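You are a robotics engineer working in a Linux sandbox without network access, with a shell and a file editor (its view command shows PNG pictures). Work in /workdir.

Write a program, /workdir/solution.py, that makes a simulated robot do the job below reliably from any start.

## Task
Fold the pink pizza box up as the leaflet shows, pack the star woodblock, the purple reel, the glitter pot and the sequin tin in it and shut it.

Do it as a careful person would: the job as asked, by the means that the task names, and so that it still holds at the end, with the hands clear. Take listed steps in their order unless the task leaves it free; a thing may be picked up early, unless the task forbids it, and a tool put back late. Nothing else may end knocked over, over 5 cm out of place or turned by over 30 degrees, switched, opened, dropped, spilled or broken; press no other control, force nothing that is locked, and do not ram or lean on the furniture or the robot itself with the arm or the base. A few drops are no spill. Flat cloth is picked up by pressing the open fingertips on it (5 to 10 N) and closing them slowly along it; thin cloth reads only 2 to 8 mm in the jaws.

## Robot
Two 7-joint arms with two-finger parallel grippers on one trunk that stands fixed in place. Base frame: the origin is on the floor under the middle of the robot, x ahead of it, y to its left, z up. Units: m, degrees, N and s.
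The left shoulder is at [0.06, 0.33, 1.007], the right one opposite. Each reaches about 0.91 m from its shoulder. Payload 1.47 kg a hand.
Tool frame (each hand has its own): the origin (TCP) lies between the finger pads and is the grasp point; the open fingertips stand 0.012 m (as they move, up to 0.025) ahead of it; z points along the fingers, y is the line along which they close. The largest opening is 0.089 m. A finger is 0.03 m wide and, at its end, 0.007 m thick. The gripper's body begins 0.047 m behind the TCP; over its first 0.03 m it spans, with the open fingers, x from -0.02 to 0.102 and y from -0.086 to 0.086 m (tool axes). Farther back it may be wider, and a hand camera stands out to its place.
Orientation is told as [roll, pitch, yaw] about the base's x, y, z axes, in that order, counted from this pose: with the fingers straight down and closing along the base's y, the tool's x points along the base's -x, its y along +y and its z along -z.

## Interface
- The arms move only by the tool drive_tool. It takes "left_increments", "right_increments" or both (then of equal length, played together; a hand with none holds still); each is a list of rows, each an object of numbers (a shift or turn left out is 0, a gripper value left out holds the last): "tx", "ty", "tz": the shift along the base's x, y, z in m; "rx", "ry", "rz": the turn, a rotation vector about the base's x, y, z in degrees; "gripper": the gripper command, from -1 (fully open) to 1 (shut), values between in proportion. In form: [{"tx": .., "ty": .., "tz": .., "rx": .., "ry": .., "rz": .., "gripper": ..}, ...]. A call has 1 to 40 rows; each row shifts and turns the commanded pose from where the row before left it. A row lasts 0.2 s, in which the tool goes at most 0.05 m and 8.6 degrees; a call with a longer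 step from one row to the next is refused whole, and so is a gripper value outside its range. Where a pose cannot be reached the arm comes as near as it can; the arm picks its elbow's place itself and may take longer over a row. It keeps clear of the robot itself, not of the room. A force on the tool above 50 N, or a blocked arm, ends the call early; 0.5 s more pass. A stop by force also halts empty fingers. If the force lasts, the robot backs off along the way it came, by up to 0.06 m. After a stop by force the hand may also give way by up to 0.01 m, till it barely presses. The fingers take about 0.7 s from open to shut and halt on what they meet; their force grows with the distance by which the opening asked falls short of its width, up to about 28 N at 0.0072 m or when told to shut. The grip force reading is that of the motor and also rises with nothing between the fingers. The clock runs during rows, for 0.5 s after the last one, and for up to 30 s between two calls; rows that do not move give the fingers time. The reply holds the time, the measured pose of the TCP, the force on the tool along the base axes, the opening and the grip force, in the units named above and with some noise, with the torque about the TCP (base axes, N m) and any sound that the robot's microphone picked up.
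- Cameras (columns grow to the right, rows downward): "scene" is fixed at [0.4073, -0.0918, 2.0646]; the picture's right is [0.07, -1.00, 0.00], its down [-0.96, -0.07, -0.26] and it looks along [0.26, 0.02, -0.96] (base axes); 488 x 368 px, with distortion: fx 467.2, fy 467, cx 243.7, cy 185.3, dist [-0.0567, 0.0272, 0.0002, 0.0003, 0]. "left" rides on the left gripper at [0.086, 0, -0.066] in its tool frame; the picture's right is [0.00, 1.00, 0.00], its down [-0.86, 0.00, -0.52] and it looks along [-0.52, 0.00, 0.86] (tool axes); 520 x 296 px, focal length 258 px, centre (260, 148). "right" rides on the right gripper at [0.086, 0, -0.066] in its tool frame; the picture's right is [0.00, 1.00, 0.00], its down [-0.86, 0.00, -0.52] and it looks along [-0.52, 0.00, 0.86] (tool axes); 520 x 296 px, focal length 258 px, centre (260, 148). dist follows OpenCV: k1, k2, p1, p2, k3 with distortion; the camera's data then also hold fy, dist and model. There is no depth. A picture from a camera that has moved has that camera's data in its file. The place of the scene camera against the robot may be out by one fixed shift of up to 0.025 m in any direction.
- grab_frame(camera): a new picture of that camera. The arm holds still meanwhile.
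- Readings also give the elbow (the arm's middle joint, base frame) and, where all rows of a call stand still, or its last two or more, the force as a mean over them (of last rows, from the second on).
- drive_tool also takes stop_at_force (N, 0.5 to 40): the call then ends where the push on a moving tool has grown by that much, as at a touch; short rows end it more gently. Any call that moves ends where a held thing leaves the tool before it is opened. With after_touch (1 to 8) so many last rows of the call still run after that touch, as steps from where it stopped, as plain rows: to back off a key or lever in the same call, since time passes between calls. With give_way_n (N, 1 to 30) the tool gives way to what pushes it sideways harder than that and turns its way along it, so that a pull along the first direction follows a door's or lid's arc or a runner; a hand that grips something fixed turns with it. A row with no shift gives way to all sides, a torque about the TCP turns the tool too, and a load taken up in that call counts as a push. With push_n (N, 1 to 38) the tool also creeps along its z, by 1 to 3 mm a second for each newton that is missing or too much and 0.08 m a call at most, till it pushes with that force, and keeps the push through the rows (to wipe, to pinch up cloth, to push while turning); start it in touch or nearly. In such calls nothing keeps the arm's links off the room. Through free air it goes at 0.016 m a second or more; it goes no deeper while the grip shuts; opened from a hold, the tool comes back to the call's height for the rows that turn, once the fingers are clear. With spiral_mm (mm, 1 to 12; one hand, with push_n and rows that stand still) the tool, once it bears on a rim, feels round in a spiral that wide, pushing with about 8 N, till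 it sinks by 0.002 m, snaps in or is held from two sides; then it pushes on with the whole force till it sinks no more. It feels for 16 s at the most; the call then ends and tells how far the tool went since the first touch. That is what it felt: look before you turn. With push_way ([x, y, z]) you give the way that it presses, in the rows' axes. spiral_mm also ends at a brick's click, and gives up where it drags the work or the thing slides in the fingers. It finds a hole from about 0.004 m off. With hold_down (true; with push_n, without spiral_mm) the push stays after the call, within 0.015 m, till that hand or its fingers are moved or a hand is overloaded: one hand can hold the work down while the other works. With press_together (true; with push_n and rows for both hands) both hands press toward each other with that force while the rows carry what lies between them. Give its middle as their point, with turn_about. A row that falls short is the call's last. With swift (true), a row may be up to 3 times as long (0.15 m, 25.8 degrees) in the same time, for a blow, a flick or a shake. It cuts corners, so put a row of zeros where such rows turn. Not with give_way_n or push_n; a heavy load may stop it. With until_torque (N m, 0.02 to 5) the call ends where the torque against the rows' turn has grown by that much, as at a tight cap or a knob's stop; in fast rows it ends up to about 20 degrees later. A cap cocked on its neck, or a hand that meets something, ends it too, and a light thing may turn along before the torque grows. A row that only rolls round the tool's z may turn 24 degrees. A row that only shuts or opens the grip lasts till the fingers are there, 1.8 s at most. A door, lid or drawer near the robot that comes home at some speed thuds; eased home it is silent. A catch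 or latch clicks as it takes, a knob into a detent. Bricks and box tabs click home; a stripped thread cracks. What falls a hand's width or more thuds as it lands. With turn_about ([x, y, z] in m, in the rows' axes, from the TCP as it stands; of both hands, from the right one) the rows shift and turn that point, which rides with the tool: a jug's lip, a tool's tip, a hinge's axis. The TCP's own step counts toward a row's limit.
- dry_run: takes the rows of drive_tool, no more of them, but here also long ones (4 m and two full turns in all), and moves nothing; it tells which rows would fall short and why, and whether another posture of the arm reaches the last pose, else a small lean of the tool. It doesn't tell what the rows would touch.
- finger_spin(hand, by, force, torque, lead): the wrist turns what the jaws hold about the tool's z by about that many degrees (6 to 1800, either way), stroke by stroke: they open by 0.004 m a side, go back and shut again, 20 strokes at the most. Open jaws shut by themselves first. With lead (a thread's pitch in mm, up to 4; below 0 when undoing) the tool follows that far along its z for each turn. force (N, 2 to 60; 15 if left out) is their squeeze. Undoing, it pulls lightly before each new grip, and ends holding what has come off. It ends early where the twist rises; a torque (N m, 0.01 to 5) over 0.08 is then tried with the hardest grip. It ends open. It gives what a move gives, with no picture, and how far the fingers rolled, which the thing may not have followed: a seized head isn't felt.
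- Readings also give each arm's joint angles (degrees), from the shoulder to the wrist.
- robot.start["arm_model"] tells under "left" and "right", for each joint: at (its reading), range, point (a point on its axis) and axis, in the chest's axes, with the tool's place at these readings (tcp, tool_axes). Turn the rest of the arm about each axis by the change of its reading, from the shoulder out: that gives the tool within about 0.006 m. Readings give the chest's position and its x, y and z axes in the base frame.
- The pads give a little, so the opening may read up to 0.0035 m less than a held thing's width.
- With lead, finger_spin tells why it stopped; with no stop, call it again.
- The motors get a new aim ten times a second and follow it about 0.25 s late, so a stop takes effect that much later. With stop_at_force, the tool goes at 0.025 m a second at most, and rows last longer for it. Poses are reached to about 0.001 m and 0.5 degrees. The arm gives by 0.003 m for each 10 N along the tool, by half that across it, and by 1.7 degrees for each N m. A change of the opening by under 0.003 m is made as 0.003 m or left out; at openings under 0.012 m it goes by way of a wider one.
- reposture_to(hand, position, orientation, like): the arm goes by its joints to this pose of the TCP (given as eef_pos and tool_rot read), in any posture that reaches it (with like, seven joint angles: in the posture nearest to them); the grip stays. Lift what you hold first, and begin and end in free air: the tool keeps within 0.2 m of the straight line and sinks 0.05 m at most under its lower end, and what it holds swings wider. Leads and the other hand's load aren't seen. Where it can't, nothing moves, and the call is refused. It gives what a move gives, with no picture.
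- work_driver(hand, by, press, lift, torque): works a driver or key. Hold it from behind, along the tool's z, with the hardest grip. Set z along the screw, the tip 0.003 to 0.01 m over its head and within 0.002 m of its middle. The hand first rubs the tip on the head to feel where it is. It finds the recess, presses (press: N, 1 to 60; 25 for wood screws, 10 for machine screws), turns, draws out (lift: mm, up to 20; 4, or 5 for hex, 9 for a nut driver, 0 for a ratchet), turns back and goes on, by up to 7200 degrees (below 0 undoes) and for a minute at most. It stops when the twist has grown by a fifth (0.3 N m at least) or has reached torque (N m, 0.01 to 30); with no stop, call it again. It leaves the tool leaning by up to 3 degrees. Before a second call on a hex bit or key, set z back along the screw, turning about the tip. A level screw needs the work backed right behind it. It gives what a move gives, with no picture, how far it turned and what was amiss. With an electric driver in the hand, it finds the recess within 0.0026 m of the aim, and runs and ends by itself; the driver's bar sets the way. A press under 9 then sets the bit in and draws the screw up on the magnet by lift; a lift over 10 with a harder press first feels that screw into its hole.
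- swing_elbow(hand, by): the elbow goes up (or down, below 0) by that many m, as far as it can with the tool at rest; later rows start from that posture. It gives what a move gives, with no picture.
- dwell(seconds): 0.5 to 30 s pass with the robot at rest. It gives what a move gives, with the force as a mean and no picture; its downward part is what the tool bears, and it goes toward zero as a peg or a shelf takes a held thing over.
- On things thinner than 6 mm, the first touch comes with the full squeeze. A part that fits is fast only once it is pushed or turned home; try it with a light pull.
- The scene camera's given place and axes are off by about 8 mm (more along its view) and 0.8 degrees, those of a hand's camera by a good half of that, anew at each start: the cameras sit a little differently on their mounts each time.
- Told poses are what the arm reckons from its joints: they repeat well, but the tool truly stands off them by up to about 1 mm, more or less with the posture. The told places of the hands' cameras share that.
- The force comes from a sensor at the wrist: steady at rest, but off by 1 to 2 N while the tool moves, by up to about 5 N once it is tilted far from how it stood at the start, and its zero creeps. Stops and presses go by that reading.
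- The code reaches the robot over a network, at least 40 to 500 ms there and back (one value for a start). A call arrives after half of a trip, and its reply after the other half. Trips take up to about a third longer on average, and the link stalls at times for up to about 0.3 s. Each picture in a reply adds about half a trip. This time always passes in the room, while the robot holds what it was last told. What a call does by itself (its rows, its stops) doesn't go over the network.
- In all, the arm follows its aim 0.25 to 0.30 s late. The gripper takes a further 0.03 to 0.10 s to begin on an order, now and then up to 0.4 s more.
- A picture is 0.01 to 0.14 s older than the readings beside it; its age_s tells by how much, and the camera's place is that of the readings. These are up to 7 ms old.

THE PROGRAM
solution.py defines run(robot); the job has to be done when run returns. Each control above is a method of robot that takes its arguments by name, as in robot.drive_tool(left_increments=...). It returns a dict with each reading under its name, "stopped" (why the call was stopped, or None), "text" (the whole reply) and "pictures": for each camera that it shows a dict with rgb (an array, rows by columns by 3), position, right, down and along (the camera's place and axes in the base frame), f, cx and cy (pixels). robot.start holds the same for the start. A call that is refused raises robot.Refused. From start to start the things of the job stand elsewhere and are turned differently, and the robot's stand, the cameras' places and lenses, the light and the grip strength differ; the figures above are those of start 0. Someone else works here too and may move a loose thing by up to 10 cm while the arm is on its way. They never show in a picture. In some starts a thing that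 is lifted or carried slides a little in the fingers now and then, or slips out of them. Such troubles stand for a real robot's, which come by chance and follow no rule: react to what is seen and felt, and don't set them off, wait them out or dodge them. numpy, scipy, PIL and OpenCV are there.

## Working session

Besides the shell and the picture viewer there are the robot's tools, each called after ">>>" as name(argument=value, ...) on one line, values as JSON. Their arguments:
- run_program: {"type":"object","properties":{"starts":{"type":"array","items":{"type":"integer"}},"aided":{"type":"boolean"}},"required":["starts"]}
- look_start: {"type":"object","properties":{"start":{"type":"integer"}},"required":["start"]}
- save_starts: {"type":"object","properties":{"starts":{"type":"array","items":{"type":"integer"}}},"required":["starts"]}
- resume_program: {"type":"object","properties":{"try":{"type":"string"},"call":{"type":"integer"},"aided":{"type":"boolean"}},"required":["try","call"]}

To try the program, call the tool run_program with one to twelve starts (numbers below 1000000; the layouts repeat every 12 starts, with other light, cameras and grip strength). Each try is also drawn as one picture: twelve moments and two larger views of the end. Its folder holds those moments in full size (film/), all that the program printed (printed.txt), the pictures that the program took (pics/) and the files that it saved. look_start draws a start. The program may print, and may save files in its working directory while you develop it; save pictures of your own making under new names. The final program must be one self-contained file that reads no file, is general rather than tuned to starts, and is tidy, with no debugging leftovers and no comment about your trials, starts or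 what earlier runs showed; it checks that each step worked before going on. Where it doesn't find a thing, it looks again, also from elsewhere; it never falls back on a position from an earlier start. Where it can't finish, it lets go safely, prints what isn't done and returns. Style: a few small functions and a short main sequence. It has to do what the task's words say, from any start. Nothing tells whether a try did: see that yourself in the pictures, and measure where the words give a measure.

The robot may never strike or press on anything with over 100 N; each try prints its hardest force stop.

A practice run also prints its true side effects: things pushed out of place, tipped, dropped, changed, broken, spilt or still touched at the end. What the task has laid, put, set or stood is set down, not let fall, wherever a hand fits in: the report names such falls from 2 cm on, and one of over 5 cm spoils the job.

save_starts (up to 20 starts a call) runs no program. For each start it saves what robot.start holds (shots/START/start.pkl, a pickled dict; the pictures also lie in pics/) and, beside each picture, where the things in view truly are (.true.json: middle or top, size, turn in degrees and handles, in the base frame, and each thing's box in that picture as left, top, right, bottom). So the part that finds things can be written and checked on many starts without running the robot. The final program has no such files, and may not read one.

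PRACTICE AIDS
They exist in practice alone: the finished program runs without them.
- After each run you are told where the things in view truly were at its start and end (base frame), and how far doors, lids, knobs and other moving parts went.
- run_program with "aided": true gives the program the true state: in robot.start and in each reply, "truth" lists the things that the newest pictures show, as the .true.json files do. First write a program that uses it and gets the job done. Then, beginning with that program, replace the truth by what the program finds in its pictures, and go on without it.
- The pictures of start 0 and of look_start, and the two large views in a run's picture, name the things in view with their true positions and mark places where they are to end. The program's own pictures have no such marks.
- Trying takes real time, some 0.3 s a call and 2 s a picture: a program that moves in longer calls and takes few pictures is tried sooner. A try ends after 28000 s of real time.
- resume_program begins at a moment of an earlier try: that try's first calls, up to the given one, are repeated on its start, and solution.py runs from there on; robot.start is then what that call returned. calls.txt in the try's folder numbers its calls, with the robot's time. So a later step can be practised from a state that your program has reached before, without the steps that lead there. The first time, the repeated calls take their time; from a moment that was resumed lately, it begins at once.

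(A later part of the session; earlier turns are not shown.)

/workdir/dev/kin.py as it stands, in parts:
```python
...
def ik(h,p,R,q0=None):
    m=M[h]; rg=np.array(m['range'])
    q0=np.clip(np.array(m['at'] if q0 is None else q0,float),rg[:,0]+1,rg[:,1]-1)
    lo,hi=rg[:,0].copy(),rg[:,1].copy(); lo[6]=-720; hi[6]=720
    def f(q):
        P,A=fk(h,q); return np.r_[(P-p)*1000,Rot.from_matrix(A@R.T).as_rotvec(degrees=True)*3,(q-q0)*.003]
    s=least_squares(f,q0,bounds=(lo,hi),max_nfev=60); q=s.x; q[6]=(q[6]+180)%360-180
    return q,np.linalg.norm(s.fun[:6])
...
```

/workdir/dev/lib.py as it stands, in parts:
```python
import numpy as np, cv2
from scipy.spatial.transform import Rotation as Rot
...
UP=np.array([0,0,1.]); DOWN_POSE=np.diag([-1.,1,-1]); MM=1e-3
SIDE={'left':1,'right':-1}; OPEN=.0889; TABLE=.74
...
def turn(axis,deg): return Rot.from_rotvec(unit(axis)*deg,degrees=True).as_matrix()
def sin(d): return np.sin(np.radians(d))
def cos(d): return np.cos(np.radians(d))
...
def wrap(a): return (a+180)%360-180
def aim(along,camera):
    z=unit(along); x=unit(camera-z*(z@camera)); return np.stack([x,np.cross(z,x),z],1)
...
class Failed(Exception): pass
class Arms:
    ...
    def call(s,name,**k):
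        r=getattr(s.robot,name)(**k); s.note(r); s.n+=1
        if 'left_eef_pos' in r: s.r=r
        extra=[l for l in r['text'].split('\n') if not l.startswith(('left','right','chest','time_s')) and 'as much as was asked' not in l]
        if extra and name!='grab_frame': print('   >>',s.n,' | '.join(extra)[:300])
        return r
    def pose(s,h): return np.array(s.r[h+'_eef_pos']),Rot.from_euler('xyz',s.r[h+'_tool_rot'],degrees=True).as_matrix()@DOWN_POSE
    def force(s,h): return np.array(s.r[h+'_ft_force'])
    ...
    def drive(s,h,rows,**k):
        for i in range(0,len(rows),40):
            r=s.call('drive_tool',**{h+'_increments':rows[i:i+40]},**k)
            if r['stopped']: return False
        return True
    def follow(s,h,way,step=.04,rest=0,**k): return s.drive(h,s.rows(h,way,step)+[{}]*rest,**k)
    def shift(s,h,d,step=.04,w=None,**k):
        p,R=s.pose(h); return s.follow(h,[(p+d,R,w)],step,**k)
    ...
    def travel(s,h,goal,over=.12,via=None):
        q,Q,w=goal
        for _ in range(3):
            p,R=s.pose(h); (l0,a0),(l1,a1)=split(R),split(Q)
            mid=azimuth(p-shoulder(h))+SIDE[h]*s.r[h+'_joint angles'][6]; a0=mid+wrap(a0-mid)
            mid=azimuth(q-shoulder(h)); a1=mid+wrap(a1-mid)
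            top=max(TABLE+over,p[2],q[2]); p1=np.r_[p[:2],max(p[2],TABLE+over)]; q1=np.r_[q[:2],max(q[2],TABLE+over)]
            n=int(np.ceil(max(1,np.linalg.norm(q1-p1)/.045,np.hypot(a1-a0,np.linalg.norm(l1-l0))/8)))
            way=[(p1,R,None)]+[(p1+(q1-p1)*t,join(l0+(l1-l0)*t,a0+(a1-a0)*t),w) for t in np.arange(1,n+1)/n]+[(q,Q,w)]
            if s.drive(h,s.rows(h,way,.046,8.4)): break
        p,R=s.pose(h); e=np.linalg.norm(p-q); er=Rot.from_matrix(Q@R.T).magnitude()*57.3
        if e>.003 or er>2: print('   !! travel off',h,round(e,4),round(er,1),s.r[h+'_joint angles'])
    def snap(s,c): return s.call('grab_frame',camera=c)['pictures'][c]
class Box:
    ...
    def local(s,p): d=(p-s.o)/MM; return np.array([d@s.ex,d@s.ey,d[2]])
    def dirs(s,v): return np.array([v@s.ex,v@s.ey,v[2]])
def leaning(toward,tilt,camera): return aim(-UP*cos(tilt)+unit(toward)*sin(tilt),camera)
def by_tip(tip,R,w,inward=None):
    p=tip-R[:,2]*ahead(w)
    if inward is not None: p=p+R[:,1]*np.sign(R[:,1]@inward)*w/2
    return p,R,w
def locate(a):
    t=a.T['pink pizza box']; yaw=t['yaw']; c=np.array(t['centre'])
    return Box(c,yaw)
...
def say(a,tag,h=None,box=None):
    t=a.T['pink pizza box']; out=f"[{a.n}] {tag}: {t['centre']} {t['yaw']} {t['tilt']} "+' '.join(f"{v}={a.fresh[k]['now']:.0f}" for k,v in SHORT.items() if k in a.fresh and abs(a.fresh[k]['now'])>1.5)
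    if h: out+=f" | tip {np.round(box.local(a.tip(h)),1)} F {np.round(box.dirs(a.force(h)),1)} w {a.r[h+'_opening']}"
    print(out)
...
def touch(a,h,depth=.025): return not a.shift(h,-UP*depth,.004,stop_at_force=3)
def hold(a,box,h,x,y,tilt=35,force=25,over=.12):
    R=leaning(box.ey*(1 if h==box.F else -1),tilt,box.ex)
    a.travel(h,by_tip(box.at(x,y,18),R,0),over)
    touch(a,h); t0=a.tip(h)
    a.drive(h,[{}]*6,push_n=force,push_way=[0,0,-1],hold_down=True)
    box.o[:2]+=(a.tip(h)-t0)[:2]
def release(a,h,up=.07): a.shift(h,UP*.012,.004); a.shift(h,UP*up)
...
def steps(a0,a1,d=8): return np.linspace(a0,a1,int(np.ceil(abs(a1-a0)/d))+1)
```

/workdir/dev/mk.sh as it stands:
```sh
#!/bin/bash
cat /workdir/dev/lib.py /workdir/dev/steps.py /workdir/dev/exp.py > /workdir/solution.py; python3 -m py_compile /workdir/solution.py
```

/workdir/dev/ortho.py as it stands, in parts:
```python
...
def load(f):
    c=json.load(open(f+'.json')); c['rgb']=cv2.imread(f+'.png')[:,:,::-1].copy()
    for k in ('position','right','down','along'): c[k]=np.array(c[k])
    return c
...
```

```bash
cd /workdir && python3 -c "
import json,glob
for t in json.load(open('shots/1/pics/000_scene.true.json'))['things']: print(t)
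" | cut -c1-330
cat > dev/ik1.py <<'E'
import sys; sys.path.insert(0,'/workdir/dev')
from kin import *; from lib import *
X=np.array([1.,0,0]); Y=np.array([0,1.,0])
for tilt in (40,45,50):
  for x in (.37,.43):
    for y in (-.15,-.1,0,.1):
      for az in (0,15):
        d=np.array([cos(az),sin(az),0]); R=leaning(d,tilt,-Y); p=np.array([x,y,.74])-R[:,2]*.025
        q,e=ik('right',p,R,[30,0,0,90,0,90,0]); print(tilt,x,y,az,np.round(q),round(e,1))
E
python3 dev/ik1.py
```

```text
{'name': 'pink pizza box', 'centre': [0.639, 0.068, 0.741], 'size': [0.163, 0.173, 0.003], 'yaw': -179.0, 'tilt': 0, 'foot_top_z': [0.74, 0.743], 'box': [169, 165, 257, 239]}
{'name': 'star woodblock', 'centre': [0.714, 0.363, 0.752], 'size': [0.036, 0.034, 0.025], 'yaw': -156.0, 'tilt': 0, 'foot_top_z': [0.74, 0.765], 'box': [119, 129, 135, 143]}
{'name': 'pink pizza box inside', 'top': [0.639, 0.066, 0.743], 'size': [0.136, 0.136], 'yaw': -179.0}
{'name': 'purple reel', 'centre': [0.757, 0.292, 0.75], 'size': [0.05, 0.05, 0.02], 'yaw': -75.0, 'tilt': 0, 'foot_top_z': [0.74, 0.76], 'box': [148, 123, 168, 143]}
{'name': 'glitter pot', 'centre': [0.816, 0.082, 0.752], 'size': [0.037, 0.037, 0.025], 'yaw': -32.0, 'tilt': 0, 'foot_top_z': [0.74, 0.765], 'box': [230, 134, 244, 151]}
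{'name': 'sequin tin', 'centre': [0.772, -0.332, 0.75], 'size': [0.045, 0.035, 0.02], 'yaw': -131.0, 'tilt': 0, 'foot_top_z': [0.74, 0.76], 'box': [367, 206, 389, 228]}
{'name': 'pink pizza box inner wall', 'centre': [0.636, 0.218, 0.741], 'handles': [[0.635, 0.229, 0.741]], 'moves': 'turns', 'axis': [1.0, 0.02, 0.0], 'pivot': [0.636, 0.2, 0.741], 'now': 0.0, 'shut_open': [90.0, 0.0], 'box': [142, 156, 181, 212]}
{'name': 'pink pizza box wall top', 'centre': [0.636, 0.196, 0.741], 'moves': 'turns', 'axis': [1.0, 0.02, 0.0], 'pivot': [0.636, 0.193, 0.741], 'now': 0.0, 'shut_open': [90.0, 0.0], 'box': [155, 160, 183, 213]}
{'name': 'pink pizza box front wall', 'centre': [0.637, 0.174, 0.741], 'moves': 'turns', 'axis': [1.0, 0.02, 0.0], 'pivot': [0.637, 0.155, 0.741], 'now': -0.0, 'shut_open': [90.0, 0.0], 'box': [155, 159, 197, 219]}
{'name': 'pink pizza box right front ear', 'centre': [0.536, 0.173, 0.741], 'handles': [[0.54, 0.19, 0.741]], 'moves': 'turns', 'axis': [1.0, 0.02, 0.0], 'pivot': [0.536, 0.149, 0.741], 'now': 0.0, 'shut_open': [90.0, 0.0], 'box': [149, 213, 170, 232]}
{'name': 'pink pizza box right back ear', 'centre': [0.541, -0.039, 0.741], 'handles': [[0.545, -0.055, 0.741]], 'moves': 'turns', 'axis': [-1.0, -0.02, 0.0], 'pivot': [0.539, -0.017, 0.741], 'now': 0.0, 'shut_open': [90.0, 0.0]}
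{'name': 'pink pizza box left front ear', 'centre': [0.737, 0.177, 0.741], 'handles': [[0.729, 0.194, 0.741]], 'moves': 'turns', 'axis': [1.0, 0.02, 0.0], 'pivot': [0.738, 0.154, 0.741], 'now': 0.0, 'shut_open': [90.0, 0.0], 'box': [182, 150, 203, 164]}
{'name': 'pink pizza box right lid wing', 'centre': [0.552, -0.143, 0.741], 'handles': [[0.545, -0.151, 0.741]], 'moves': 'turns', 'axis': [-0.02, 1.0, 0.0], 'pivot': [0.566, -0.14, 0.741], 'now': 0.0, 'shut_open': [90.0, 0.0], 'box': [276, 261, 306, 283]}
{'name': 'pink pizza box right side', 'centre': [0.538, 0.066, 0.741], 'moves': 'turns', 'axis': [-0.02, 1.0, 0.0], 'pivot': [0.557, 0.066, 0.741], 'now': 0.0, 'shut_open': [90.0, 0.0], 'box': [164, 220, 218, 251]}
{'name': 'pink pizza box lid', 'centre': [0.643, -0.138, 0.741], 'moves': 'turns', 'axis': [-1.0, -0.02, 0.0], 'pivot': [0.642, -0.056, 0.741], 'now': 0.0, 'shut_open': [90.0, 0.0], 'box': [254, 194, 330, 274]}
{'name': 'pink pizza box back wall', 'centre': [0.641, -0.038, 0.741], 'moves': 'turns', 'axis': [-1.0, -0.02, 0.0], 'pivot': [0.641, -0.018, 0.741], 'now': -0.0, 'shut_open': [90.0, 0.0], 'box': [238, 188, 270, 234]}
40 0.37 -0.15 0 [  28.    3.   10.  160. -122.   29. -113.] 0.0
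40 0.37 -0.15 15 [ 33.  27.  16. 172.  31. -59. 106.] 0.0
40 0.37 -0.1 0 [  28.    7.   18.  155. -111.   32. -119.] 0.0
40 0.37 -0.1 15 [ 75.  25. -15. 167.  32. -45. 120.] 0.0
40 0.37 0 0 [  40.   17.   18.  141.  -94.   37. -127.] 0.0
40 0.37 0 15 [  84.   18.  -31.  142. -117.   18. -104.] 0.0
40 0.37 0.1 0 [  63.   27.    3.  124.  -78.   38. -137.] 0.0
40 0.37 0.1 15 [  52.   25.    9.  128.  -98.   31. -124.] 0.0
40 0.43 -0.15 0 [ 67.  26. -16. 161.  41. -39. 105.] 0.0
40 0.43 -0.15 15 [ 27.  26.  11. 165.  23. -51. 101.] 0.0
40 0.43 -0.1 0 [  80.   18.  -42.  144. -119.   16. -111.] 0.0
40 0.43 -0.1 15 [ 43.  26.   6. 159.  33. -46. 102.] 0.0
40 0.43 0 0 [  33.   22.   18.  134.  -98.   35. -132.] 0.0
40 0.43 0 15 [ 63.  31.   0. 142.  55. -36.  92.] 0.0
40 0.43 0.1 0 [  61.   31.   -3.  119.  -78.   32. -142.] 0.0
40 0.43 0.1 15 [  67.   30.  -16.  122.  -96.   17. -126.] 0.0
45 0.37 -0.15 0 [  29.    4.   14.  162. -124.   36. -108.] 0.0
45 0.37 -0.15 15 [ 41.  34.   9. 172.  28. -70. 111.] 0.0
45 0.37 -0.1 0 [  38.    8.   12.  156. -114.   38. -112.] 0.0
45 0.37 -0.1 15 [ 59.  31.   3. 166.  38. -59. 114.] 0.0
45 0.37 0 0 [  45.   18.   16.  141.  -98.   43. -121.] 0.0
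45 0.37 0 15 [ 76.  33.  -2. 148.  58. -45. 103.] 0.0
45 0.37 0.1 0 [  67.   28.    0.  124.  -83.   41. -131.] 0.0
45 0.37 0.1 15 [124.  55. -46. 129.  80.  -9. 101.] 0.0
45 0.43 -0.15 0 [ 62.  31.  -8. 161.  43. -49. 106.] 0.0
45 0.43 -0.15 15 [ 26.  33.  12. 165.  22. -63. 101.] 0.0
45 0.43 -0.1 0 [ 81.  34. -20. 154.  52. -39. 106.] 0.0
45 0.43 -0.1 15 [ 46.  31.   3. 160.  30. -55. 106.] 0.0
45 0.43 0 0 [  30.   23.   23.  135. -104.   42. -126.] 0.0
45 0.43 0 15 [ 57.  35.   7. 142.  52. -46.  94.] 0.0
45 0.43 0.1 0 [  62.   31.   -3.  119.  -85.   37. -134.] 0.0
45 0.43 0.1 15 [ 95.  46. -24. 121.  76. -23.  87.] 0.0
50 0.37 -0.15 0 [ 67.  38.   2. 165.  55. -62. 113.] 0.0
50 0.37 -0.15 15 [ 49.  42.   2. 171.  28. -79. 117.] 0.0
50 0.37 -0.1 0 [  45.   10.    9.  157. -115.   45. -107.] 0.0
50 0.37 -0.1 15 [ 59.  38.   4. 165.  39. -69. 116.] 0.0
50 0.37 0 0 [  45.   20.   19.  142. -101.   50. -116.] 0.0
50 0.37 0 15 [ 70.  38.   5. 147.  57. -56. 104.] 0.0
50 0.37 0.1 0 [  57.   30.   13.  124.  -90.   52. -125.] 0.0
50 0.37 0.1 15 [ 94.  45. -13. 125.  78. -38.  89.] 0.0
50 0.43 -0.15 0 [ 57.  37.  -3. 159.  45. -59. 107.] 0.0
50 0.43 -0.15 15 [ 26.  40.  13. 164.  22. -74. 101.] 0.0
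50 0.43 -0.1 0 [ 72.  38.  -9. 152.  55. -50. 104.] 0.0
50 0.43 -0.1 15 [ 41.  38.   9. 158.  31. -67. 104.] 0.0
50 0.43 0 0 [  35.   24.   21.  136. -108.   48. -120.] 0.0
50 0.43 0 15 [ 55.  40.  10. 142.  50. -56.  96.] 0.0
50 0.43 0.1 0 [  88.   36.  -29.  120.  -80.   29. -130.] 0.0
50 0.43 0.1 15 [ 71.  46.   2. 120.  69. -45.  82.] 0.0
```

```bash
cd /workdir && cp dev/steps.py dev/steps_old1.py && cat > dev/steps.py <<'E'
EDGE=.485
def rest(a,h):
    p,R=a.pose(h)
    if p[2]<TABLE+.16: a.follow(h,[(np.r_[p[:2],TABLE+.16],R,None)])
    a.call('reposture_to',hand=h,position=[.45,.36*SIDE[h],.98],orientation=[0,0,180],like=[0,0,0,90,0,90,0])
def joints(a,h): print('      joints',h,a.r[h+'_joint angles'])
def slide(a,goal,h=None):
    box=locate(a); h=h or box.F; spot=(0,20)
    R=aim(-UP,-box.ey); w=.05
    a.travel(h,by_tip(box.at(*spot,15),R,w)); touch(a,h); a.shift(h,-UP*.002); say(a,'pressing',h,box)
    p,R=a.pose(h); d=wrap(goal.yaw-box.yaw); p0=box.at(*spot,0); p1=goal.at(*spot,0); way=[]
    if abs(d)>90:
        s=np.sign(box.ey[1]); d=d if d*s>0 else d+360*s
    n=int(max(abs(d)/5,np.linalg.norm(p1-p0)/.012))+2
    for t in np.linspace(0,1,n):
        q=p0+(p1-p0)*t
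        if abs(d)>90: q[0]=np.interp(t,[0,.2,.8,1],[p0[0],EDGE+.045,EDGE+.045,p1[0]])
        way.append((p+q-p0,turn(UP,d*t)@R,None))
    a.follow(h,way); say(a,'slid',h,goal); print('   goal',goal.o,goal.yaw)
    release(a,h); say(a,'put',h,goal)
def finger_at(point,push,R,w,side=None):
    "TCP pose at which the finger on that side (or the shut pair) just touches a face at point, pushing along push"
    signs=(-1,1) if side is None else (np.sign(R[:,1]@side),)
    corners=np.array([(x,s*t,-d) for x in (-15,15) for s in signs for t,d in ((0,0),(7,0),(13,10))])*MM@R.T
    tip=point-push*max(corners@push)
    return by_tip(tip,R,w,None if side is None else -side)
def on_flap(hinge,out,up,r,ang):
    push=up*cos(ang)-out*sin(ang)
    return hinge+(out*cos(ang)+up*sin(ang))*r*MM-push*1.5*MM,push
def fold_side(a):
    box=locate(a); F,L=box.F,box.L
    hold(a,box,F,10,-45); say(a,'held',F,box)
    w=.03; hinge=box.at(-81.5,35,1.5)
    def P(t): return finger_at(*on_flap(hinge,-box.ex,UP,28,t),leaning(box.ex,np.interp(t,[50,140],[48,25]),box.ey),w,-box.ex)
    p,R,_=P(-45); a.travel(L,(p-box.ex*.035,R,w)); joints(a,L)
    a.follow(L,[P(t) for t in steps(-45,140)],.008,rest=3); say(a,'bent',L,box); joints(a,L)
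    a.call('dwell',seconds=8); say(a,'dwell',L,box)
    a.follow(L,[P(t) for t in steps(140,60,16)],.012); a.shift(L,UP*.05); say(a,'left',L,box)
    release(a,F)
def fold_ear(a,box,h,sx,sy,final=172):
    R=aim(-UP,box.ey*sy)
    hinge=box.at(sx*(81.5+5),sy*83.5,20)
    def at(t): return finger_at(*on_flap(hinge,box.ey*sy,-box.ex*sx,np.interp(t,[0,60,120,170],[46,36,30,28]),t),R,0)
    a.travel(h,at(-15),.09)
    a.follow(h,[at(t) for t in steps(-15,final)],.008,rest=2); say(a,'ear bent',h,box)
    a.follow(h,[at(t) for t in steps(final,110,15)],.012); a.shift(h,UP*.05); say(a,'ear',h,box)
def fold_ears(a,box,sy):
    h=box.F if sy<0 else box.L
    for sx in (-1,1): fold_ear(a,box,h,sx,sy)
def on_front(box,x,wall,roll):
    p=box.at(x,-86.5,1.5); out=-box.ey
    for length,ang in ((38.5,wall),(6,wall+roll/2)): p=p+(out*cos(ang)+UP*sin(ang))*length*MM
    return on_flap(p,out,UP,26,wall+roll)
def raise_front(a,box):
    F=box.F; w=.03
    def P(wall,roll):
        d=turn(UP,-15*np.sign(box.ey[1])*np.interp(wall,[20,70],[1,0]))@box.ey
        return finger_at(*on_front(box,np.interp(wall,[20,90],[-62,-50]),wall,roll),leaning(d,np.interp(roll,[0,110],[48,20]),box.ex),w,-box.ey)
    p,R,_=P(-15,0); a.travel(F,(p-box.ey*.035,R,w)); joints(a,F); a.snap(F)
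    a.follow(F,[P(t,0) for t in steps(-15,92,5)],.008,rest=2); say(a,'front up',F,box)
    for t0 in (0,40,80):
        a.follow(F,[P(92,t) for t in steps(t0,t0+40)],.008,rest=2); say(a,'rolled',F,box)
    a.follow(F,[P(92,t) for t in steps(120,40,16)],.012); a.shift(F,UP*.05); say(a,'left',F,box); a.snap(F)
E
cat > dev/exp.py <<'E'
def run(robot):
    a=Arms(robot)
    for h in SIDE: rest(a,h); joints(a,h)
    slide(a,Box([EDGE+.088,.07],180),'right'); rest(a,'right')
    fold_side(a); box=locate(a); rest(a,box.L)
    slide(a,Box([EDGE+.088,-.07],0),box.F); rest(a,box.F)
    fold_side(a); box=locate(a); rest(a,box.L)
    slide(a,Box([EDGE+.035,-.07],0),box.F); box=locate(a); rest(a,box.F)
    hold(a,box,box.L,15,30); box=locate(a); say(a,'held',box.L,box)
    fold_ears(a,box,-1); a.snap('scene')
    raise_front(a,box); a.snap('scene')
E
bash dev/mk.sh
```

```text
(no output)
```

>>> run_program(starts=[1], aided=true)

```text
start 1: the program ran to its end; ended at 202 s after 75 calls; force stops 4, the hardest at 89 N; side effects: kit box is still touched; picture: runs/016_start1/film.png
truly, at the start (base frame, m): pink pizza box middle [0.639, 0.068, 0.741], turned -179.0 degrees; star woodblock middle [0.714, 0.363, 0.752], turned -156.0 degrees; pink pizza box inside top [0.639, 0.066, 0.743], turned -179.0 degrees; purple reel middle [0.757, 0.292, 0.75], turned -75.0 degrees; glitter pot middle [0.816, 0.082, 0.752], turned -32.0 degrees; sequin tin middle [0.772, -0.332, 0.75], turned -131.0 degrees; pink pizza box inner wall middle [0.636, 0.218, 0.741], turned to 0.0 degrees (shut 90.0, open 0.0); pink pizza box wall top middle [0.636, 0.196, 0.741], turned to 0.0 degrees (shut 90.0, open 0.0); pink pizza box front wall middle [0.637, 0.174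, 0.741], turned to -0.0 degrees (shut 90.0, open 0.0); pink pizza box right front ear middle [0.536, 0.173, 0.741], turned to 0.0 degrees (shut 90.0, open 0.0); pink pizza box right back ear middle [0.541, -0.039, 0.741], turned to 0.0 degrees (shut 90.0, open 0.0); pink pizza box left front ear middle [0.737, 0.177, 0.741], turned to 0.0 degrees (shut 90.0, open 0.0); pink pizza box right lid wing middle [0.552, -0.143, 0.741], turned to 0.0 degrees (shut 90.0, open 0.0); pink pizza box right side middle [0.538, 0.066, 0.741], turned to 0.0 degrees (shut 90.0, open 0.0); pink pizza box lid middle [0.643, -0.138, 0.741], turned to 0.0 degrees (shut 90.0, open 0.0); pink pizza box back wall middle [0.641, -0.038, 0.741], turned to -0.0 degrees (shut 90.0, open 0.0)
truly, at the end (base frame, m): pink pizza box middle [0.62, 0.002, 0.741], turned 165.0 degrees; star woodblock middle [0.714, 0.363, 0.752], turned -156.0 degrees; pink pizza box inside top [0.62, 0.0, 0.743], turned 165.0 degrees; purple reel middle [0.757, 0.292, 0.75], turned -75.0 degrees; glitter pot middle [0.816, 0.082, 0.752], turned -32.0 degrees; sequin tin middle [0.772, -0.332, 0.75], turned -131.0 degrees; pink pizza box back wall middle [0.593, -0.101, 0.741], turned to 0.0 degrees (shut 90.0, open 0.0); pink pizza box left side middle [0.718, -0.024, 0.742], turned to 0.0 degrees (shut 90.0, open 0.0); pink pizza box left back ear middle [0.69, -0.125, 0.742], turned to 0.0 degrees (shut 90.0, open 0.0); pink pizza box right side middle [0.523, 0.027, 0.742], turned to 0.0 degrees (shut 90.0, open 0.0); pink pizza box right back ear middle [0.497, -0.074, 0.742], turned to 0.0 degrees (shut 90.0, open 0.0); pink pizza box front wall middle [0.647, 0.104, 0.742], turned to 0.0 degrees (shut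 90.0, open 0.0); pink pizza box right front ear middle [0.551, 0.13, 0.742], turned to 0.3 degrees (shut 90.0, open 0.0); pink pizza box wall top middle [0.653, 0.126, 0.742], turned to -0.0 degrees (shut 90.0, open 0.0); pink pizza box lid middle [0.568, -0.198, 0.741], turned to -0.0 degrees (shut 90.0, open 0.0); pink pizza box inner wall middle [0.659, 0.147, 0.742], turned to -0.0 degrees (shut 90.0, open 0.0)
truly, parts that move: pink pizza box inner wall turns from 90 (shut) to 0 (open) degrees: 0 at the start, 0 to 0 on the way, -0 at the end; pink pizza box wall top turns from 90 (shut) to 0 (open) degrees: 0 at the start, 0 to 0 on the way, -0 at the end; pink pizza box front wall turns from 90 (shut) to 0 (open) degrees: -0 at the start, -0 to -0 on the way, 0 at the end; pink pizza box right front ear turns from 90 (shut) to 0 (open) degrees: 0 at the start, 0 to 0.3 on the way, 0.3 at the end; pink pizza box right back ear turns from 90 (shut) to 0 (open) degrees: 0 at the start, 0 to 0.8 on the way, 0 at the end; pink pizza box left front ear turns from 90 (shut) to 0 (open) degrees: 0 at the start, 0 to 0 on the way, 0 at the end; pink pizza box right lid wing turns from 90 (shut) to 0 (open) degrees: 0 at the start, 0 to 0 on the way, 0 at the end; pink pizza box right side turns from 90 (shut) to 0 (open) degrees: 0 at the start, 0 to 0 on the way, 0 at the end
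2] F [ 0.2 -0.4  4.3] w 0.0496
   goal [ 0.52 -0.07  0.74] 0
   >> 50 stops so far: 3, the hardest at 89 N
   >> 51 stops so far: 3, the hardest at 89 N
[51] put: [0.615, -0.001, 0.742] 165.0 0  | tip [-0.4 19.4 82.2] F [-0.1  0.1 -0.4] w 0.0496
   >> 52 stops so far: 3, the hardest at 89 N
   >> 53 stops so far: 3, the hardest at 89 N
   >> 54 stops so far: 3, the hardest at 89 N
   >> 55 stops so far: 3, the hardest at 89 N
   >> 56 stops so far: 3, the hardest at 89 N
[56] held: [0.617, 0.0, 0.741] 165.0 0  | tip [15.8 30.8  4.7] F [-7.3  6.6 25. ] w 0.0
   >> 57 stops so far: 3, the hardest at 89 N
   >> 58 stops so far: 3, the hardest at 89 N
[58] ear bent: [0.618, 0.001, 0.741] 165.0 0  | tip [-66.5 -58.7  19.8] F [-0.1  0.1  0. ] w 0.0
   >> 59 stops so far: 3, the hardest at 89 N
   >> 60 stops so far: 3, the hardest at 89 N
[60] ear: [0.618, 0.001, 0.741] 165.0 0  | tip [-50.5 -91.4  69.9] F [ 0.1  0.2 -0.2] w 0.0
   >> 61 stops so far: 3, the hardest at 89 N
   !! travel off left 0.0506 0.1 [17.9, 73.8, 7.1, 22.8, -6.8, 83.5, 95.7]
   >> 62 stops so far: 3, the hardest at 89 N
[62] ear bent: [0.619, 0.001, 0.741] 165.0 0  | tip [  97.3 -120.4   60.1] F [0.2 0.  0.2] w 0.0
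   >> 63 stops so far: 3, the hardest at 89 N
   >> 64 stops so far: 3, the hardest at 89 N
[64] ear: [0.619, 0.001, 0.741] 165.0 0  | tip [ 49.8 -91.2  69. ] F [ 0.1  0.3 -0.2] w 0.0
   >> 66 stops so far: 3, the hardest at 89 N
   !! travel off left 0.0172 1.3 [-35.4, 47.2, 38.2, 106.8, 30.1, 42.0, -40.6]
      joints left [-35.4, 47.2, 38.2, 106.8, 30.1, 42.0, -40.6]
   >> 68 stops so far: 4, the hardest at 89 N | stopped in row 4 (left hand): the force on the tool passed its limit at 57 N (the readings are from after the stop); the commanded pose is now the measured one
[68] front up: [0.62, 0.002, 0.741] 165.0 0  | tip [ -58.2 -182.9    3.3] F [ 0.4 -2.5  2.7] w 0.0307
   >> 69 stops so far: 4, the hardest at 89 N
[69] rolled: [0.62, 0.002, 0.741] 165.0 0  | tip [-50.4 -55.7  73.8] F [ 0.  -1.1 -1.2] w 0.0301
   >> 70 stops so far: 4, the hardest at 89 N
[70] rolled: [0.62, 0.002, 0.741] 165.0 0  | tip [-49.7 -42.9  58.8] F [ 0.  -0.7 -0.8] w 0.0301
   >> 71 stops so far: 4, the hardest at 89 N
[71] rolled: [0.62, 0.002, 0.741] 165.0 0  | tip [-50.  -39.9  40.1] F [ 0.2 -0.6 -0.4] w 0.0301
   >> 72 stops so far: 4, the hardest at 89 N
   >> 73 stops so far: 4, the hardest at 89 N
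[73] left: [0.62, 0.002, 0.741] 165.0 0  | tip [-50.9 -54.9 124.5] F [-0.1 -1.1 -1.3] w 0.0301
```

```bash
cd /workdir && grep -v "stops so far: ., the hardest at .. N$" runs/016_start1/printed.txt | head -30 | cut -c1-260; grep -n "def drag" -A8 runs/013_start1/solution.py; head -12 runs/013_start1/printed.txt | cut -c1-250
```

```text
      joints left [-4.1, -15.4, -0.5, 130.6, 0.1, 64.8, -4.5]
      joints right [-2.2, -15.6, -2.1, 130.9, -0.5, 64.6, -3.7]
[5] pressing: [0.639, 0.068, 0.741] -179.0 0  | tip [ 0.6 20.   4. ] F [-0.5  0.5  2.9] w 0.0499
[6] slid: [0.61, 0.071, 0.741] -178.0 0  | tip [ 0.3 20.4  4. ] F [1.2 0.1 3.7] w 0.0499
   goal [0.573 0.07  0.74 ] 180
[8] put: [0.609, 0.071, 0.742] -178.0 0  | tip [-0.4 20.7 84.3] F [0.  0.2 0.4] w 0.0499
[13] held: [0.612, 0.07, 0.741] -178.0 0  | tip [ 10.1 -45.4   4.5] F [-8.5 -4.1 25.2] w 0.0
   >> 14 stops so far: 1, the hardest at 89 N | stopped in row 17 (right hand): the force on the tool passed its limit at 89 N (the readings are from after the stop); the commanded pose is now the measured one
   !! travel off right 0.0074 0.8 [-72.8, -59.4, 125.7, 132.6, 10.4, -12.6, 156.0]
      joints right [-72.8, -59.4, 125.7, 132.6, 10.4, -12.6, 156.0]
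[16] bent: [0.63, 0.074, 0.741] -176.0 0  | tip [-47.6  36.3  21.4] F [-0.2 -0.7 -1. ] w 0.0307
      joints right [-110.9, -37.6, 148.5, 112.5, 4.9, 16.5, 129.6]
[17] dwell: [0.63, 0.074, 0.741] -176.0 0  | tip [-47.6  36.3  21.4] F [-0.2 -0.5 -1.1] w 0.0307
[19] left: [0.63, 0.074, 0.741] -176.0 0  | tip [-86.1  35.2  84.9] F [-0.1 -1.1 -1.9] w 0.0307
[26] pressing: [0.631, 0.074, 0.741] -176.0 0  | tip [ 1.  19.9  3.6] F [-0.2 -0.6  3.1] w 0.0499
[27] slid: [0.632, 0.019, 0.741] 170.0 0  | tip [-0.6 20.1  3.4] F [-1.3  1.   5.8] w 0.0504
   goal [ 0.573 -0.07   0.74 ] 0
[29] put: [0.632, 0.019, 0.742] 170.0 0  | tip [ 0.4 21.  83.9] F [ 0.3 -0.1  0.2] w 0.0499
[34] held: [0.635, 0.018, 0.741] 169.0 0  | tip [ 10.2 -45.7   4.5] F [-9.3 -4.5 25.1] w 0.0
   >> 35 stops so far: 2, the hardest at 89 N | stopped in row 18 (right hand): the force on the tool passed its limit at 63 N (the readings are from after the stop); the commanded pose is now the measured one
   >> 36 stops so far: 3, the hardest at 89 N | stopped in row 6 (right hand): the force on the tool passed its limit at 54 N (the readings are from after the stop); the commanded pose is now the measured one
   !! travel off right 0.0086 1.0 [-70.3, -63.9, 123.7, 128.4, 25.0, -0.5, 152.7]
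      joints right [-70.3, -63.9, 123.7, 128.4, 25.0, -0.5, 152.7]
[38] bent: [0.657, 0.014, 0.741] 170.0 0  | tip [-45.9  37.7  19.9] F [ 0.1 -0.3 -0.7] w 0.0301
      joints right [-104.6, -41.9, 138.5, 112.1, 17.3, 20.4, 130.2]
[39] dwell: [0.657, 0.014, 0.741] 170.0 0  | tip [-45.9  37.7  19.9] F [ 0.  -0.3 -0.9] w 0.0301
[41] left: [0.657, 0.014, 0.741] 170.0 0  | tip [-86.5  36.2  84.6] F [ 0.  -1.  -2.1] w 0.0301
[48] pressing: [0.657, 0.014, 0.741] 170.0 0  | tip [ 0.7 19.5  3.3] F [-0.9 -0.5  2.8] w 0.0496
[49] slid: [0.616, -0.001, 0.741] 165.0 0  | tip [-0.4 18.4  3.2] F [ 0.2 -0.4  4.3] w 0.0496
   goal [ 0.52 -0.07  0.74] 0
   >> 4 stopped in row 6 (left hand): the force on the tool changed by as much as was asked; the commanded pose now lies on the row's line, as far along as the tool got
[5] t=12.9 drag L p=[0.5633, -0.0002, 0.7576] r=[0.1, 0.5, 179.9] F=[2.6, 0.3, 6.9] w=0.0813 g=2.4
        [([0.579, 0.066, 0.741], -179.0, 0)] {}
   >> 6 stopped in row 2 (left hand): the held thing left the tool; the commanded pose is now the measured one
[7] t=14.1 up L p=[0.56, 0.0002, 0.8309] r=[-0.1, -0.1, 179.8] F=[-0.5, 0.1, 1.4] w=0.08 g=0.1
        [([0.578, 0.067, 0.742], -179.0, 0)] {}
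   >> 11 stopped in row 7 (right hand): the force on the tool changed by as much as was asked; the commanded pose now lies on the row's line, as far along as the tool got
[12] t=28.4 hold R p=[0.5711, 0.0286, 0.7664] r=[-24.9, 0.4, -178.8] F=[-5.7, -3.8, 19.4] w=0.0 g=21.9
        [([0.581, 0.069, 0.741], -179.0, 0)] {}
-10 [-109.5   41.2   -5.6] [-1.3  0.2 -5.1] M 0.134 11.9 [0.582, 0.07, 0.741] 0
0 [-109.1   40.7   -0.4] [-1.7  2.6 -5.7] M 0.154 18.4 [0.582, 0.07, 0.741] 0
10 [-108.9   39.2    5. ] [-1.6  1.5 -6.5] M 0.184 25.3 [0.582, 0.07, 0.741] 0
```

```bash
cd /workdir && python3 - <<'E'
import re
s=open('dev/lib.py').read()
s=s.replace("""and 'as much as was asked' not in l]""","""and 'as much as was asked' not in l and not re.fullmatch(r'stops so far: \\d+, the hardest at \\d+ N',l)]""").replace("import numpy as np, cv2","import re, numpy as np, cv2")
s=s.replace("""s.r[h+'_joint angles'])
    def snap""","""s.r[h+'_joint angles']); raise Failed('travel')
    def snap""")
open('dev/lib.py','w').write(s)
s=open('dev/steps.py').read()
s=s.replace("""a.shift(h,-UP*.002); say(a,'pressing',h,box)""","""a.drive(h,[{}]*6,push_n=9,push_way=[0,0,-1]); say(a,'pressing',h,box)""")
s=s.replace("""    a.follow(h,way); say(a,'slid',h,goal); print('   goal',goal.o,goal.yaw)
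    release(a,h); say(a,'put',h,goal)""","""    a.follow(h,way,push_n=9,push_way=[0,0,-1]); say(a,'slid',h,goal); print('   goal',goal.o,goal.yaw)
    a.shift(h,UP*.012,.004); a.shift(h,UP*.07); say(a,'put',h,goal)
    if np.linalg.norm(locate(a).o-goal.o)>.012: raise Failed('slide')""")
open('dev/steps.py','w').write(s)
E
bash dev/mk.sh
```

```text
(no output)
```

>>> run_program(starts=[1], aided=true)

```text
start 1: the program crashed; ended at 21 s after 8 calls; force stops 0; side effects: none; picture: runs/017_start1/film.png
truly, at the start (base frame, m): pink pizza box middle [0.639, 0.068, 0.741], turned -179.0 degrees; star woodblock middle [0.714, 0.363, 0.752], turned -156.0 degrees; pink pizza box inside top [0.639, 0.066, 0.743], turned -179.0 degrees; purple reel middle [0.757, 0.292, 0.75], turned -75.0 degrees; glitter pot middle [0.816, 0.082, 0.752], turned -32.0 degrees; sequin tin middle [0.772, -0.332, 0.75], turned -131.0 degrees; pink pizza box inner wall middle [0.636, 0.218, 0.741], turned to 0.0 degrees (shut 90.0, open 0.0); pink pizza box wall top middle [0.636, 0.196, 0.741], turned to 0.0 degrees (shut 90.0, open 0.0); pink pizza box front wall middle [0.637, 0.174, 0.741], turned to -0.0 degrees (shut 90.0, open 0.0); pink pizza box right front ear middle [0.536, 0.173, 0.741], turned to 0.0 degrees (shut 90.0, open 0.0); pink pizza box right back ear middle [0.541, -0.039, 0.741], turned to 0.0 degrees (shut 90.0, open 0.0); pink pizza box left front ear middle [0.737, 0.177, 0.741], turned to 0.0 degrees (shut 90.0, open 0.0); pink pizza box right lid wing middle [0.552, -0.143, 0.741], turned to 0.0 degrees (shut 90.0, open 0.0); pink pizza box right side middle [0.538, 0.066, 0.741], turned to 0.0 degrees (shut 90.0, open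 0.0); pink pizza box lid middle [0.643, -0.138, 0.741], turned to 0.0 degrees (shut 90.0, open 0.0); pink pizza box back wall middle [0.641, -0.038, 0.741], turned to -0.0 degrees (shut 90.0, open 0.0)
truly, at the end (base frame, m): pink pizza box middle [0.589, 0.07, 0.742], turned -177.0 degrees; star woodblock middle [0.714, 0.363, 0.752], turned -156.0 degrees; pink pizza box inside top [0.589, 0.068, 0.743], turned -177.0 degrees; purple reel middle [0.757, 0.292, 0.75], turned -75.0 degrees; glitter pot middle [0.816, 0.082, 0.752], turned -32.0 degrees; sequin tin middle [0.772, -0.332, 0.75], turned -131.0 degrees; pink pizza box right side middle [0.489, 0.065, 0.742], turned to 0.0 degrees (shut 90.0, open 0.0); pink pizza box back wall middle [0.594, -0.036, 0.742], turned to -0.0 degrees (shut 90.0, open 0.0); pink pizza box left side middle [0.69, 0.074, 0.742], turned to 0.0 degrees (shut 90.0, open 0.0); pink pizza box right back ear middle [0.494, -0.039, 0.742], turned to 0.0 degrees (shut 90.0, open 0.0); pink pizza box front wall middle [0.585, 0.176, 0.742], turned to 0.0 degrees (shut 90.0, open 0.0); pink pizza box left back ear middle [0.694, -0.03, 0.742], turned to 0.0 degrees (shut 90.0, open 0.0); pink pizza box wall top middle [0.584, 0.198, 0.742], turned to 0.0 degrees (shut 90.0, open 0.0); pink pizza box right front ear middle [0.484, 0.172, 0.742], turned to 0.0 degrees (shut 90.0, open 0.0); pink pizza box inner wall middle [0.583, 0.22, 0.742], turned to 0.0 degrees (shut 90.0, open 0.0); pink pizza box left front ear middle [0.685, 0.181, 0.742], turned to 0.0 degrees (shut 90.0, open 0.0)
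truly, parts that move: pink pizza box inner wall turns from 90 (shut) to 0 (open) degrees: 0 at the start, 0 to 0 on the way, 0 at the end; pink pizza box wall top turns from 90 (shut) to 0 (open) degrees: 0 at the start, 0 to 0 on the way, 0 at the end; pink pizza box front wall turns from 90 (shut) to 0 (open) degrees: -0 at the start, -0 to -0 on the way, 0 at the end; pink pizza box right front ear turns from 90 (shut) to 0 (open) degrees: 0 at the start, 0 to 0 on the way, 0 at the end; pink pizza box right back ear turns from 90 (shut) to 0 (open) degrees: 0 at the start, 0 to 0 on the way, 0 at the end; pink pizza box left front ear turns from 90 (shut) to 0 (open) degrees: 0 at the start, 0 to 0 on the way, 0 at the end; pink pizza box right lid wing turns from 90 (shut) to 0 (open) degrees: 0 at the start, 0 to 0 on the way, 0 at the end; pink pizza box right side turns from 90 (shut) to 0 (open) degrees: 0 at the start, 0 to 0 on the way, 0 at the end
      joints left [-4.8, -15.4, 0.3, 130.8, 0.3, 64.6, -4.7]
      joints right [-2.2, -15.5, -2.2, 130.8, -0.4, 64.7, -4.0]
[5] pressing: [0.64, 0.068, 0.741] -179.0 0  | tip [ 1.1 18.4  3.9] F [-2.   2.   8.4] w 0.0509
[6] slid: [0.593, 0.071, 0.741] -178.0 0  | tip [ 5.3 18.2  3.1] F [2.7 1.  9. ] w 0.0509
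   goal [0.573 0.07  0.74 ] 180
[8] put: [0.589, 0.07, 0.742] -177.0 0  | tip [-0.5 18.6 77.4] F [0.2 0.3 0.7] w 0.0499
Traceback (most recent call last):
  File "solution.py", line 169, in run
    slide(a,Box([EDGE+.088,.07],180),'right'); rest(a,'right')
    ~~~~~^^^^^^^^^^^^^^^^^^^^^^^^^^^^^^^^^^^^
  File "solution.py", line 122, in slide
    if np.linalg.norm(locate(a).o-goal.o)>.012: raise Failed('slide')
                                                ^^^^^^^^^^^^^^^^^^^^^
<run_path>.Failed: slide
```

```bash
cd /workdir && cat > dev/log.sh <<'E'
#!/bin/bash
d=$(ls -d /workdir/runs/* | tail -1); echo $d; cut -c1-230 $d/printed.txt | tail -n +${1:-1} | head -${2:-200}
E
bash dev/log.sh
```

```text
/workdir/runs/017_start1
      joints left [-4.8, -15.4, 0.3, 130.8, 0.3, 64.6, -4.7]
      joints right [-2.2, -15.5, -2.2, 130.8, -0.4, 64.7, -4.0]
[5] pressing: [0.64, 0.068, 0.741] -179.0 0  | tip [ 1.1 18.4  3.9] F [-2.   2.   8.4] w 0.0509
[6] slid: [0.593, 0.071, 0.741] -178.0 0  | tip [ 5.3 18.2  3.1] F [2.7 1.  9. ] w 0.0509
   goal [0.573 0.07  0.74 ] 180
[8] put: [0.589, 0.07, 0.742] -177.0 0  | tip [-0.5 18.6 77.4] F [0.2 0.3 0.7] w 0.0499
Traceback (most recent call last):
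  File "solution.py", line 169, in run
    slide(a,Box([EDGE+.088,.07],180),'right'); rest(a,'right')
    ~~~~~^^^^^^^^^^^^^^^^^^^^^^^^^^^^^^^^^^^^
  File "solution.py", line 122, in slide
    if np.linalg.norm(locate(a).o-goal.o)>.012: raise Failed('slide')
                                                ^^^^^^^^^^^^^^^^^^^^^
<run_path>.Failed: slide
```

```bash
cd /workdir && cat > dev/exp.py <<'E'
def run(robot):
    a=Arms(robot)
    for h in SIDE: rest(a,h)
    box=locate(a); hold(a,box,'left',0,-50,force=35); box=locate(a); h='right'
    for name,R,w in [('shut vert',aim(-UP,box.ey),0),('open50 vert',aim(-UP,box.ey),.05),('open88 vert',aim(-UP,box.ey),.088),('shut tx15',leaning(box.ex,15,box.ey),0),('shut tx35',leaning(box.ex,35,box.ey),0),
                     ('shut ty10',leaning(-box.ey,10,box.ey),0),('shut ty30',leaning(-box.ey,30,box.ey),0),('open30 ty20',leaning(-box.ey,20,box.ey),.03),('shut ty-20',leaning(box.ey,20,box.ey),0)]:
        a.travel(h,by_tip(box.at(0,200,22),R,w),.06); a.drive(h,[{}]*3); f0=a.force(h); touch(a,h); a.drive(h,[{}]*8,push_n=9,push_way=[0,0,-1])
        out=[]
        for d in (box.ey,-box.ey,box.ex,-box.ex):
            a.shift(h,d*.02,.004,push_n=9,push_way=[0,0,-1]); f=box.dirs(a.force(h)-f0); out.append(f"{np.round(f,1)} {np.hypot(*f[:2])/f[2]:.2f}")
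        print(name,*out,np.round(box.local(a.tip(h)),1),a.T['pink pizza box']['centre']); a.shift(h,UP*.03,.006)
E
bash dev/mk.sh
```

```text
(no output)
```

>>> run_program(starts=[1], aided=true)

```text
start 1: the program ran to its end; ended at 177 s after 86 calls; force stops 0; side effects: kit box is still touched; picture: runs/018_start1/film.png
truly, at the start (base frame, m): pink pizza box middle [0.639, 0.068, 0.741], turned -179.0 degrees; star woodblock middle [0.714, 0.363, 0.752], turned -156.0 degrees; pink pizza box inside top [0.639, 0.066, 0.743], turned -179.0 degrees; purple reel middle [0.757, 0.292, 0.75], turned -75.0 degrees; glitter pot middle [0.816, 0.082, 0.752], turned -32.0 degrees; sequin tin middle [0.772, -0.332, 0.75], turned -131.0 degrees; pink pizza box inner wall middle [0.636, 0.218, 0.741], turned to 0.0 degrees (shut 90.0, open 0.0); pink pizza box wall top middle [0.636, 0.196, 0.741], turned to 0.0 degrees (shut 90.0, open 0.0); pink pizza box front wall middle [0.637, 0.174, 0.741], turned to -0.0 degrees (shut 90.0, open 0.0); pink pizza box right front ear middle [0.536, 0.173, 0.741], turned to 0.0 degrees (shut 90.0, open 0.0); pink pizza box right back ear middle [0.541, -0.039, 0.741], turned to 0.0 degrees (shut 90.0, open 0.0); pink pizza box left front ear middle [0.737, 0.177, 0.741], turned to 0.0 degrees (shut 90.0, open 0.0); pink pizza box right lid wing middle [0.552, -0.143, 0.741], turned to 0.0 degrees (shut 90.0, open 0.0); pink pizza box right side middle [0.538, 0.066, 0.741], turned to 0.0 degrees (shut 90.0, open 0.0); pink pizza box lid middle [0.643, -0.138, 0.741], turned to 0.0 degrees (shut 90.0, open 0.0); pink pizza box back wall middle [0.641, -0.038, 0.741], turned to -0.0 degrees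 (shut 90.0, open 0.0)
truly, at the end (base frame, m): pink pizza box middle [0.648, 0.066, 0.741], turned -179.0 degrees; star woodblock middle [0.714, 0.363, 0.752], turned -156.0 degrees; pink pizza box inside top [0.648, 0.064, 0.743], turned -179.0 degrees; purple reel middle [0.757, 0.292, 0.75], turned -75.0 degrees; glitter pot middle [0.816, 0.082, 0.752], turned -32.0 degrees; sequin tin middle [0.772, -0.332, 0.75], turned -131.0 degrees; pink pizza box front wall middle [0.646, 0.172, 0.742], turned to 0.0 degrees (shut 90.0, open 0.0); pink pizza box lid middle [0.651, -0.14, 0.741], turned to 0.0 degrees (shut 90.0, open 0.0); pink pizza box wall top middle [0.645, 0.194, 0.742], turned to -0.0 degrees (shut 90.0, open 0.0); pink pizza box inner wall middle [0.645, 0.216, 0.742], turned to -0.0 degrees (shut 90.0, open 0.0); pink pizza box back wall middle [0.649, -0.04, 0.741], turned to -0.0 degrees (shut 90.0, open 0.0); pink pizza box right lid wing middle [0.56, -0.145, 0.742], turned to 0.0 degrees (shut 90.0, open 0.0); pink pizza box left lid wing middle [0.743, -0.141, 0.742], turned to 0.0 degrees (shut 90.0, open 0.0); pink pizza box right front ear middle [0.545, 0.171, 0.742], turned to 0.0 degrees (shut 90.0, open 0.0); pink pizza box left front ear middle [0.746, 0.174, 0.742], turned to 0.0 degrees (shut 90.0, open 0.0); pink pizza box right side middle [0.547, 0.064, 0.742], turned to 0.0 degrees (shut 90.0, open 0.0)
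truly, parts that move: pink pizza box inner wall turns from 90 (shut) to 0 (open) degrees: 0 at the start, 0 to 0 on the way, -0 at the end; pink pizza box wall top turns from 90 (shut) to 0 (open) degrees: 0 at the start, 0 to 0 on the way, -0 at the end; pink pizza box front wall turns from 90 (shut) to 0 (open) degrees: -0 at the start, -0 to -0 on the way, 0 at the end; pink pizza box right front ear turns from 90 (shut) to 0 (open) degrees: 0 at the start, 0 to 0 on the way, 0 at the end; pink pizza box right back ear turns from 90 (shut) to 0 (open) degrees: 0 at the start, 0 to 0 on the way, 0 at the end; pink pizza box left front ear turns from 90 (shut) to 0 (open) degrees: 0 at the start, 0 to 0 on the way, 0 at the end; pink pizza box right lid wing turns from 90 (shut) to 0 (open) degrees: 0 at the start, 0 to 0 on the way, 0 at the end; pink pizza box right side turns from 90 (shut) to 0 (open) degrees: 0 at the start, 0 to 0 on the way, 0 at the end
shut vert [-0.2 -5.   8.9] 0.56 [-0.6  5.5  9. ] 0.61 [-3.9 -0.1  7.5] 0.52 [4.9 0.1 8.7] 0.56 [  5.9 199.1   3.7] [0.645, 0.067, 0.741]
   >> 19 stopped in row 5 (right hand): the held thing left the tool; the commanded pose is now the measured one
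   >> 22 stopped in row 5 (right hand): the held thing left the tool; the commanded pose is now the measured one
open50 vert [-0.3  0.9  1.4] 0.68 [-0.6  5.5  9. ] 0.61 [-4.8  0.8  6.9] 0.71 [0.9 0.7 1.6] 0.71 [ 16.3 183.5   4.2] [0.645, 0.066, 0.741]
   >> 28 stopped in row 6 (right hand): the held thing left the tool; the commanded pose is now the measured one
   >> 30 stopped in row 5 (right hand): the held thing left the tool; the commanded pose is now the measured one
solution.py:175: RuntimeWarning: divide by zero encountered in scalar divide
  a.shift(h,d*.02,.004,push_n=9,push_way=[0,0,-1]); f=box.dirs(a.force(h)-f0); out.append(f"{np.round(f,1)} {np.hypot(*f[:2])/f[2]:.2f}")
open88 vert [-0.   1.6  2.4] 0.67 [-0.8  3.5 10.2] 0.35 [-0.3  0.3  0. ] inf [ 5.3 -0.   8.1] 0.65 [ -4.3 187.4   3.3] [0.646, 0.066, 0.741]
shut tx15 [ 0.4 -4.7  7.5] 0.63 [0.1 5.1 8.3] 0.61 [-5.   0.5  8.1] 0.62 [ 4.7 -0.3  7.9] 0.60 [  6.6 199.3   4.3] [0.646, 0.066, 0.741]
shut tx35 [-0.6 -5.3  8.7] 0.61 [0.4 6.1 9.9] 0.62 [-5.  1.  8.] 0.64 [ 5.7 -0.2  9. ] 0.63 [  6.6 199.5   5.8] [0.646, 0.066, 0.741]
shut ty10 [-0.2 -4.6  7.6] 0.61 [-0.1  4.3  7.8] 0.55 [-4.6  0.1  7.6] 0.61 [ 4.4 -0.3  7.5] 0.59 [  5.9 199.5   6.1] [0.647, 0.066, 0.741]
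shut ty30 [-0.  -4.3  7.5] 0.57 [0.7 3.9 6.6] 0.60 [-4.3  0.1  7.5] 0.57 [ 4.8 -0.4  8. ] 0.60 [  5.8 200.9  11.2] [0.647, 0.066, 0.741]
open30 ty20 [-0.4 -4.2  7.8] 0.54 [0.1 5.3 7.7] 0.69 [-5.2  0.5  8.4] 0.62 [ 5.1 -0.2  7.6] 0.67 [  5.8 199.6   8.6] [0.647, 0.066, 0.741]
shut ty-20 [-1.3 -5.5  9.5] 0.60 [-0.2  5.   8.1] 0.62 [-5.6  0.8  8.8] 0.64 [5.  0.1 8.8] 0.57 [  5.9 199.6   8.6] [0.648, 0.066, 0.741]
```

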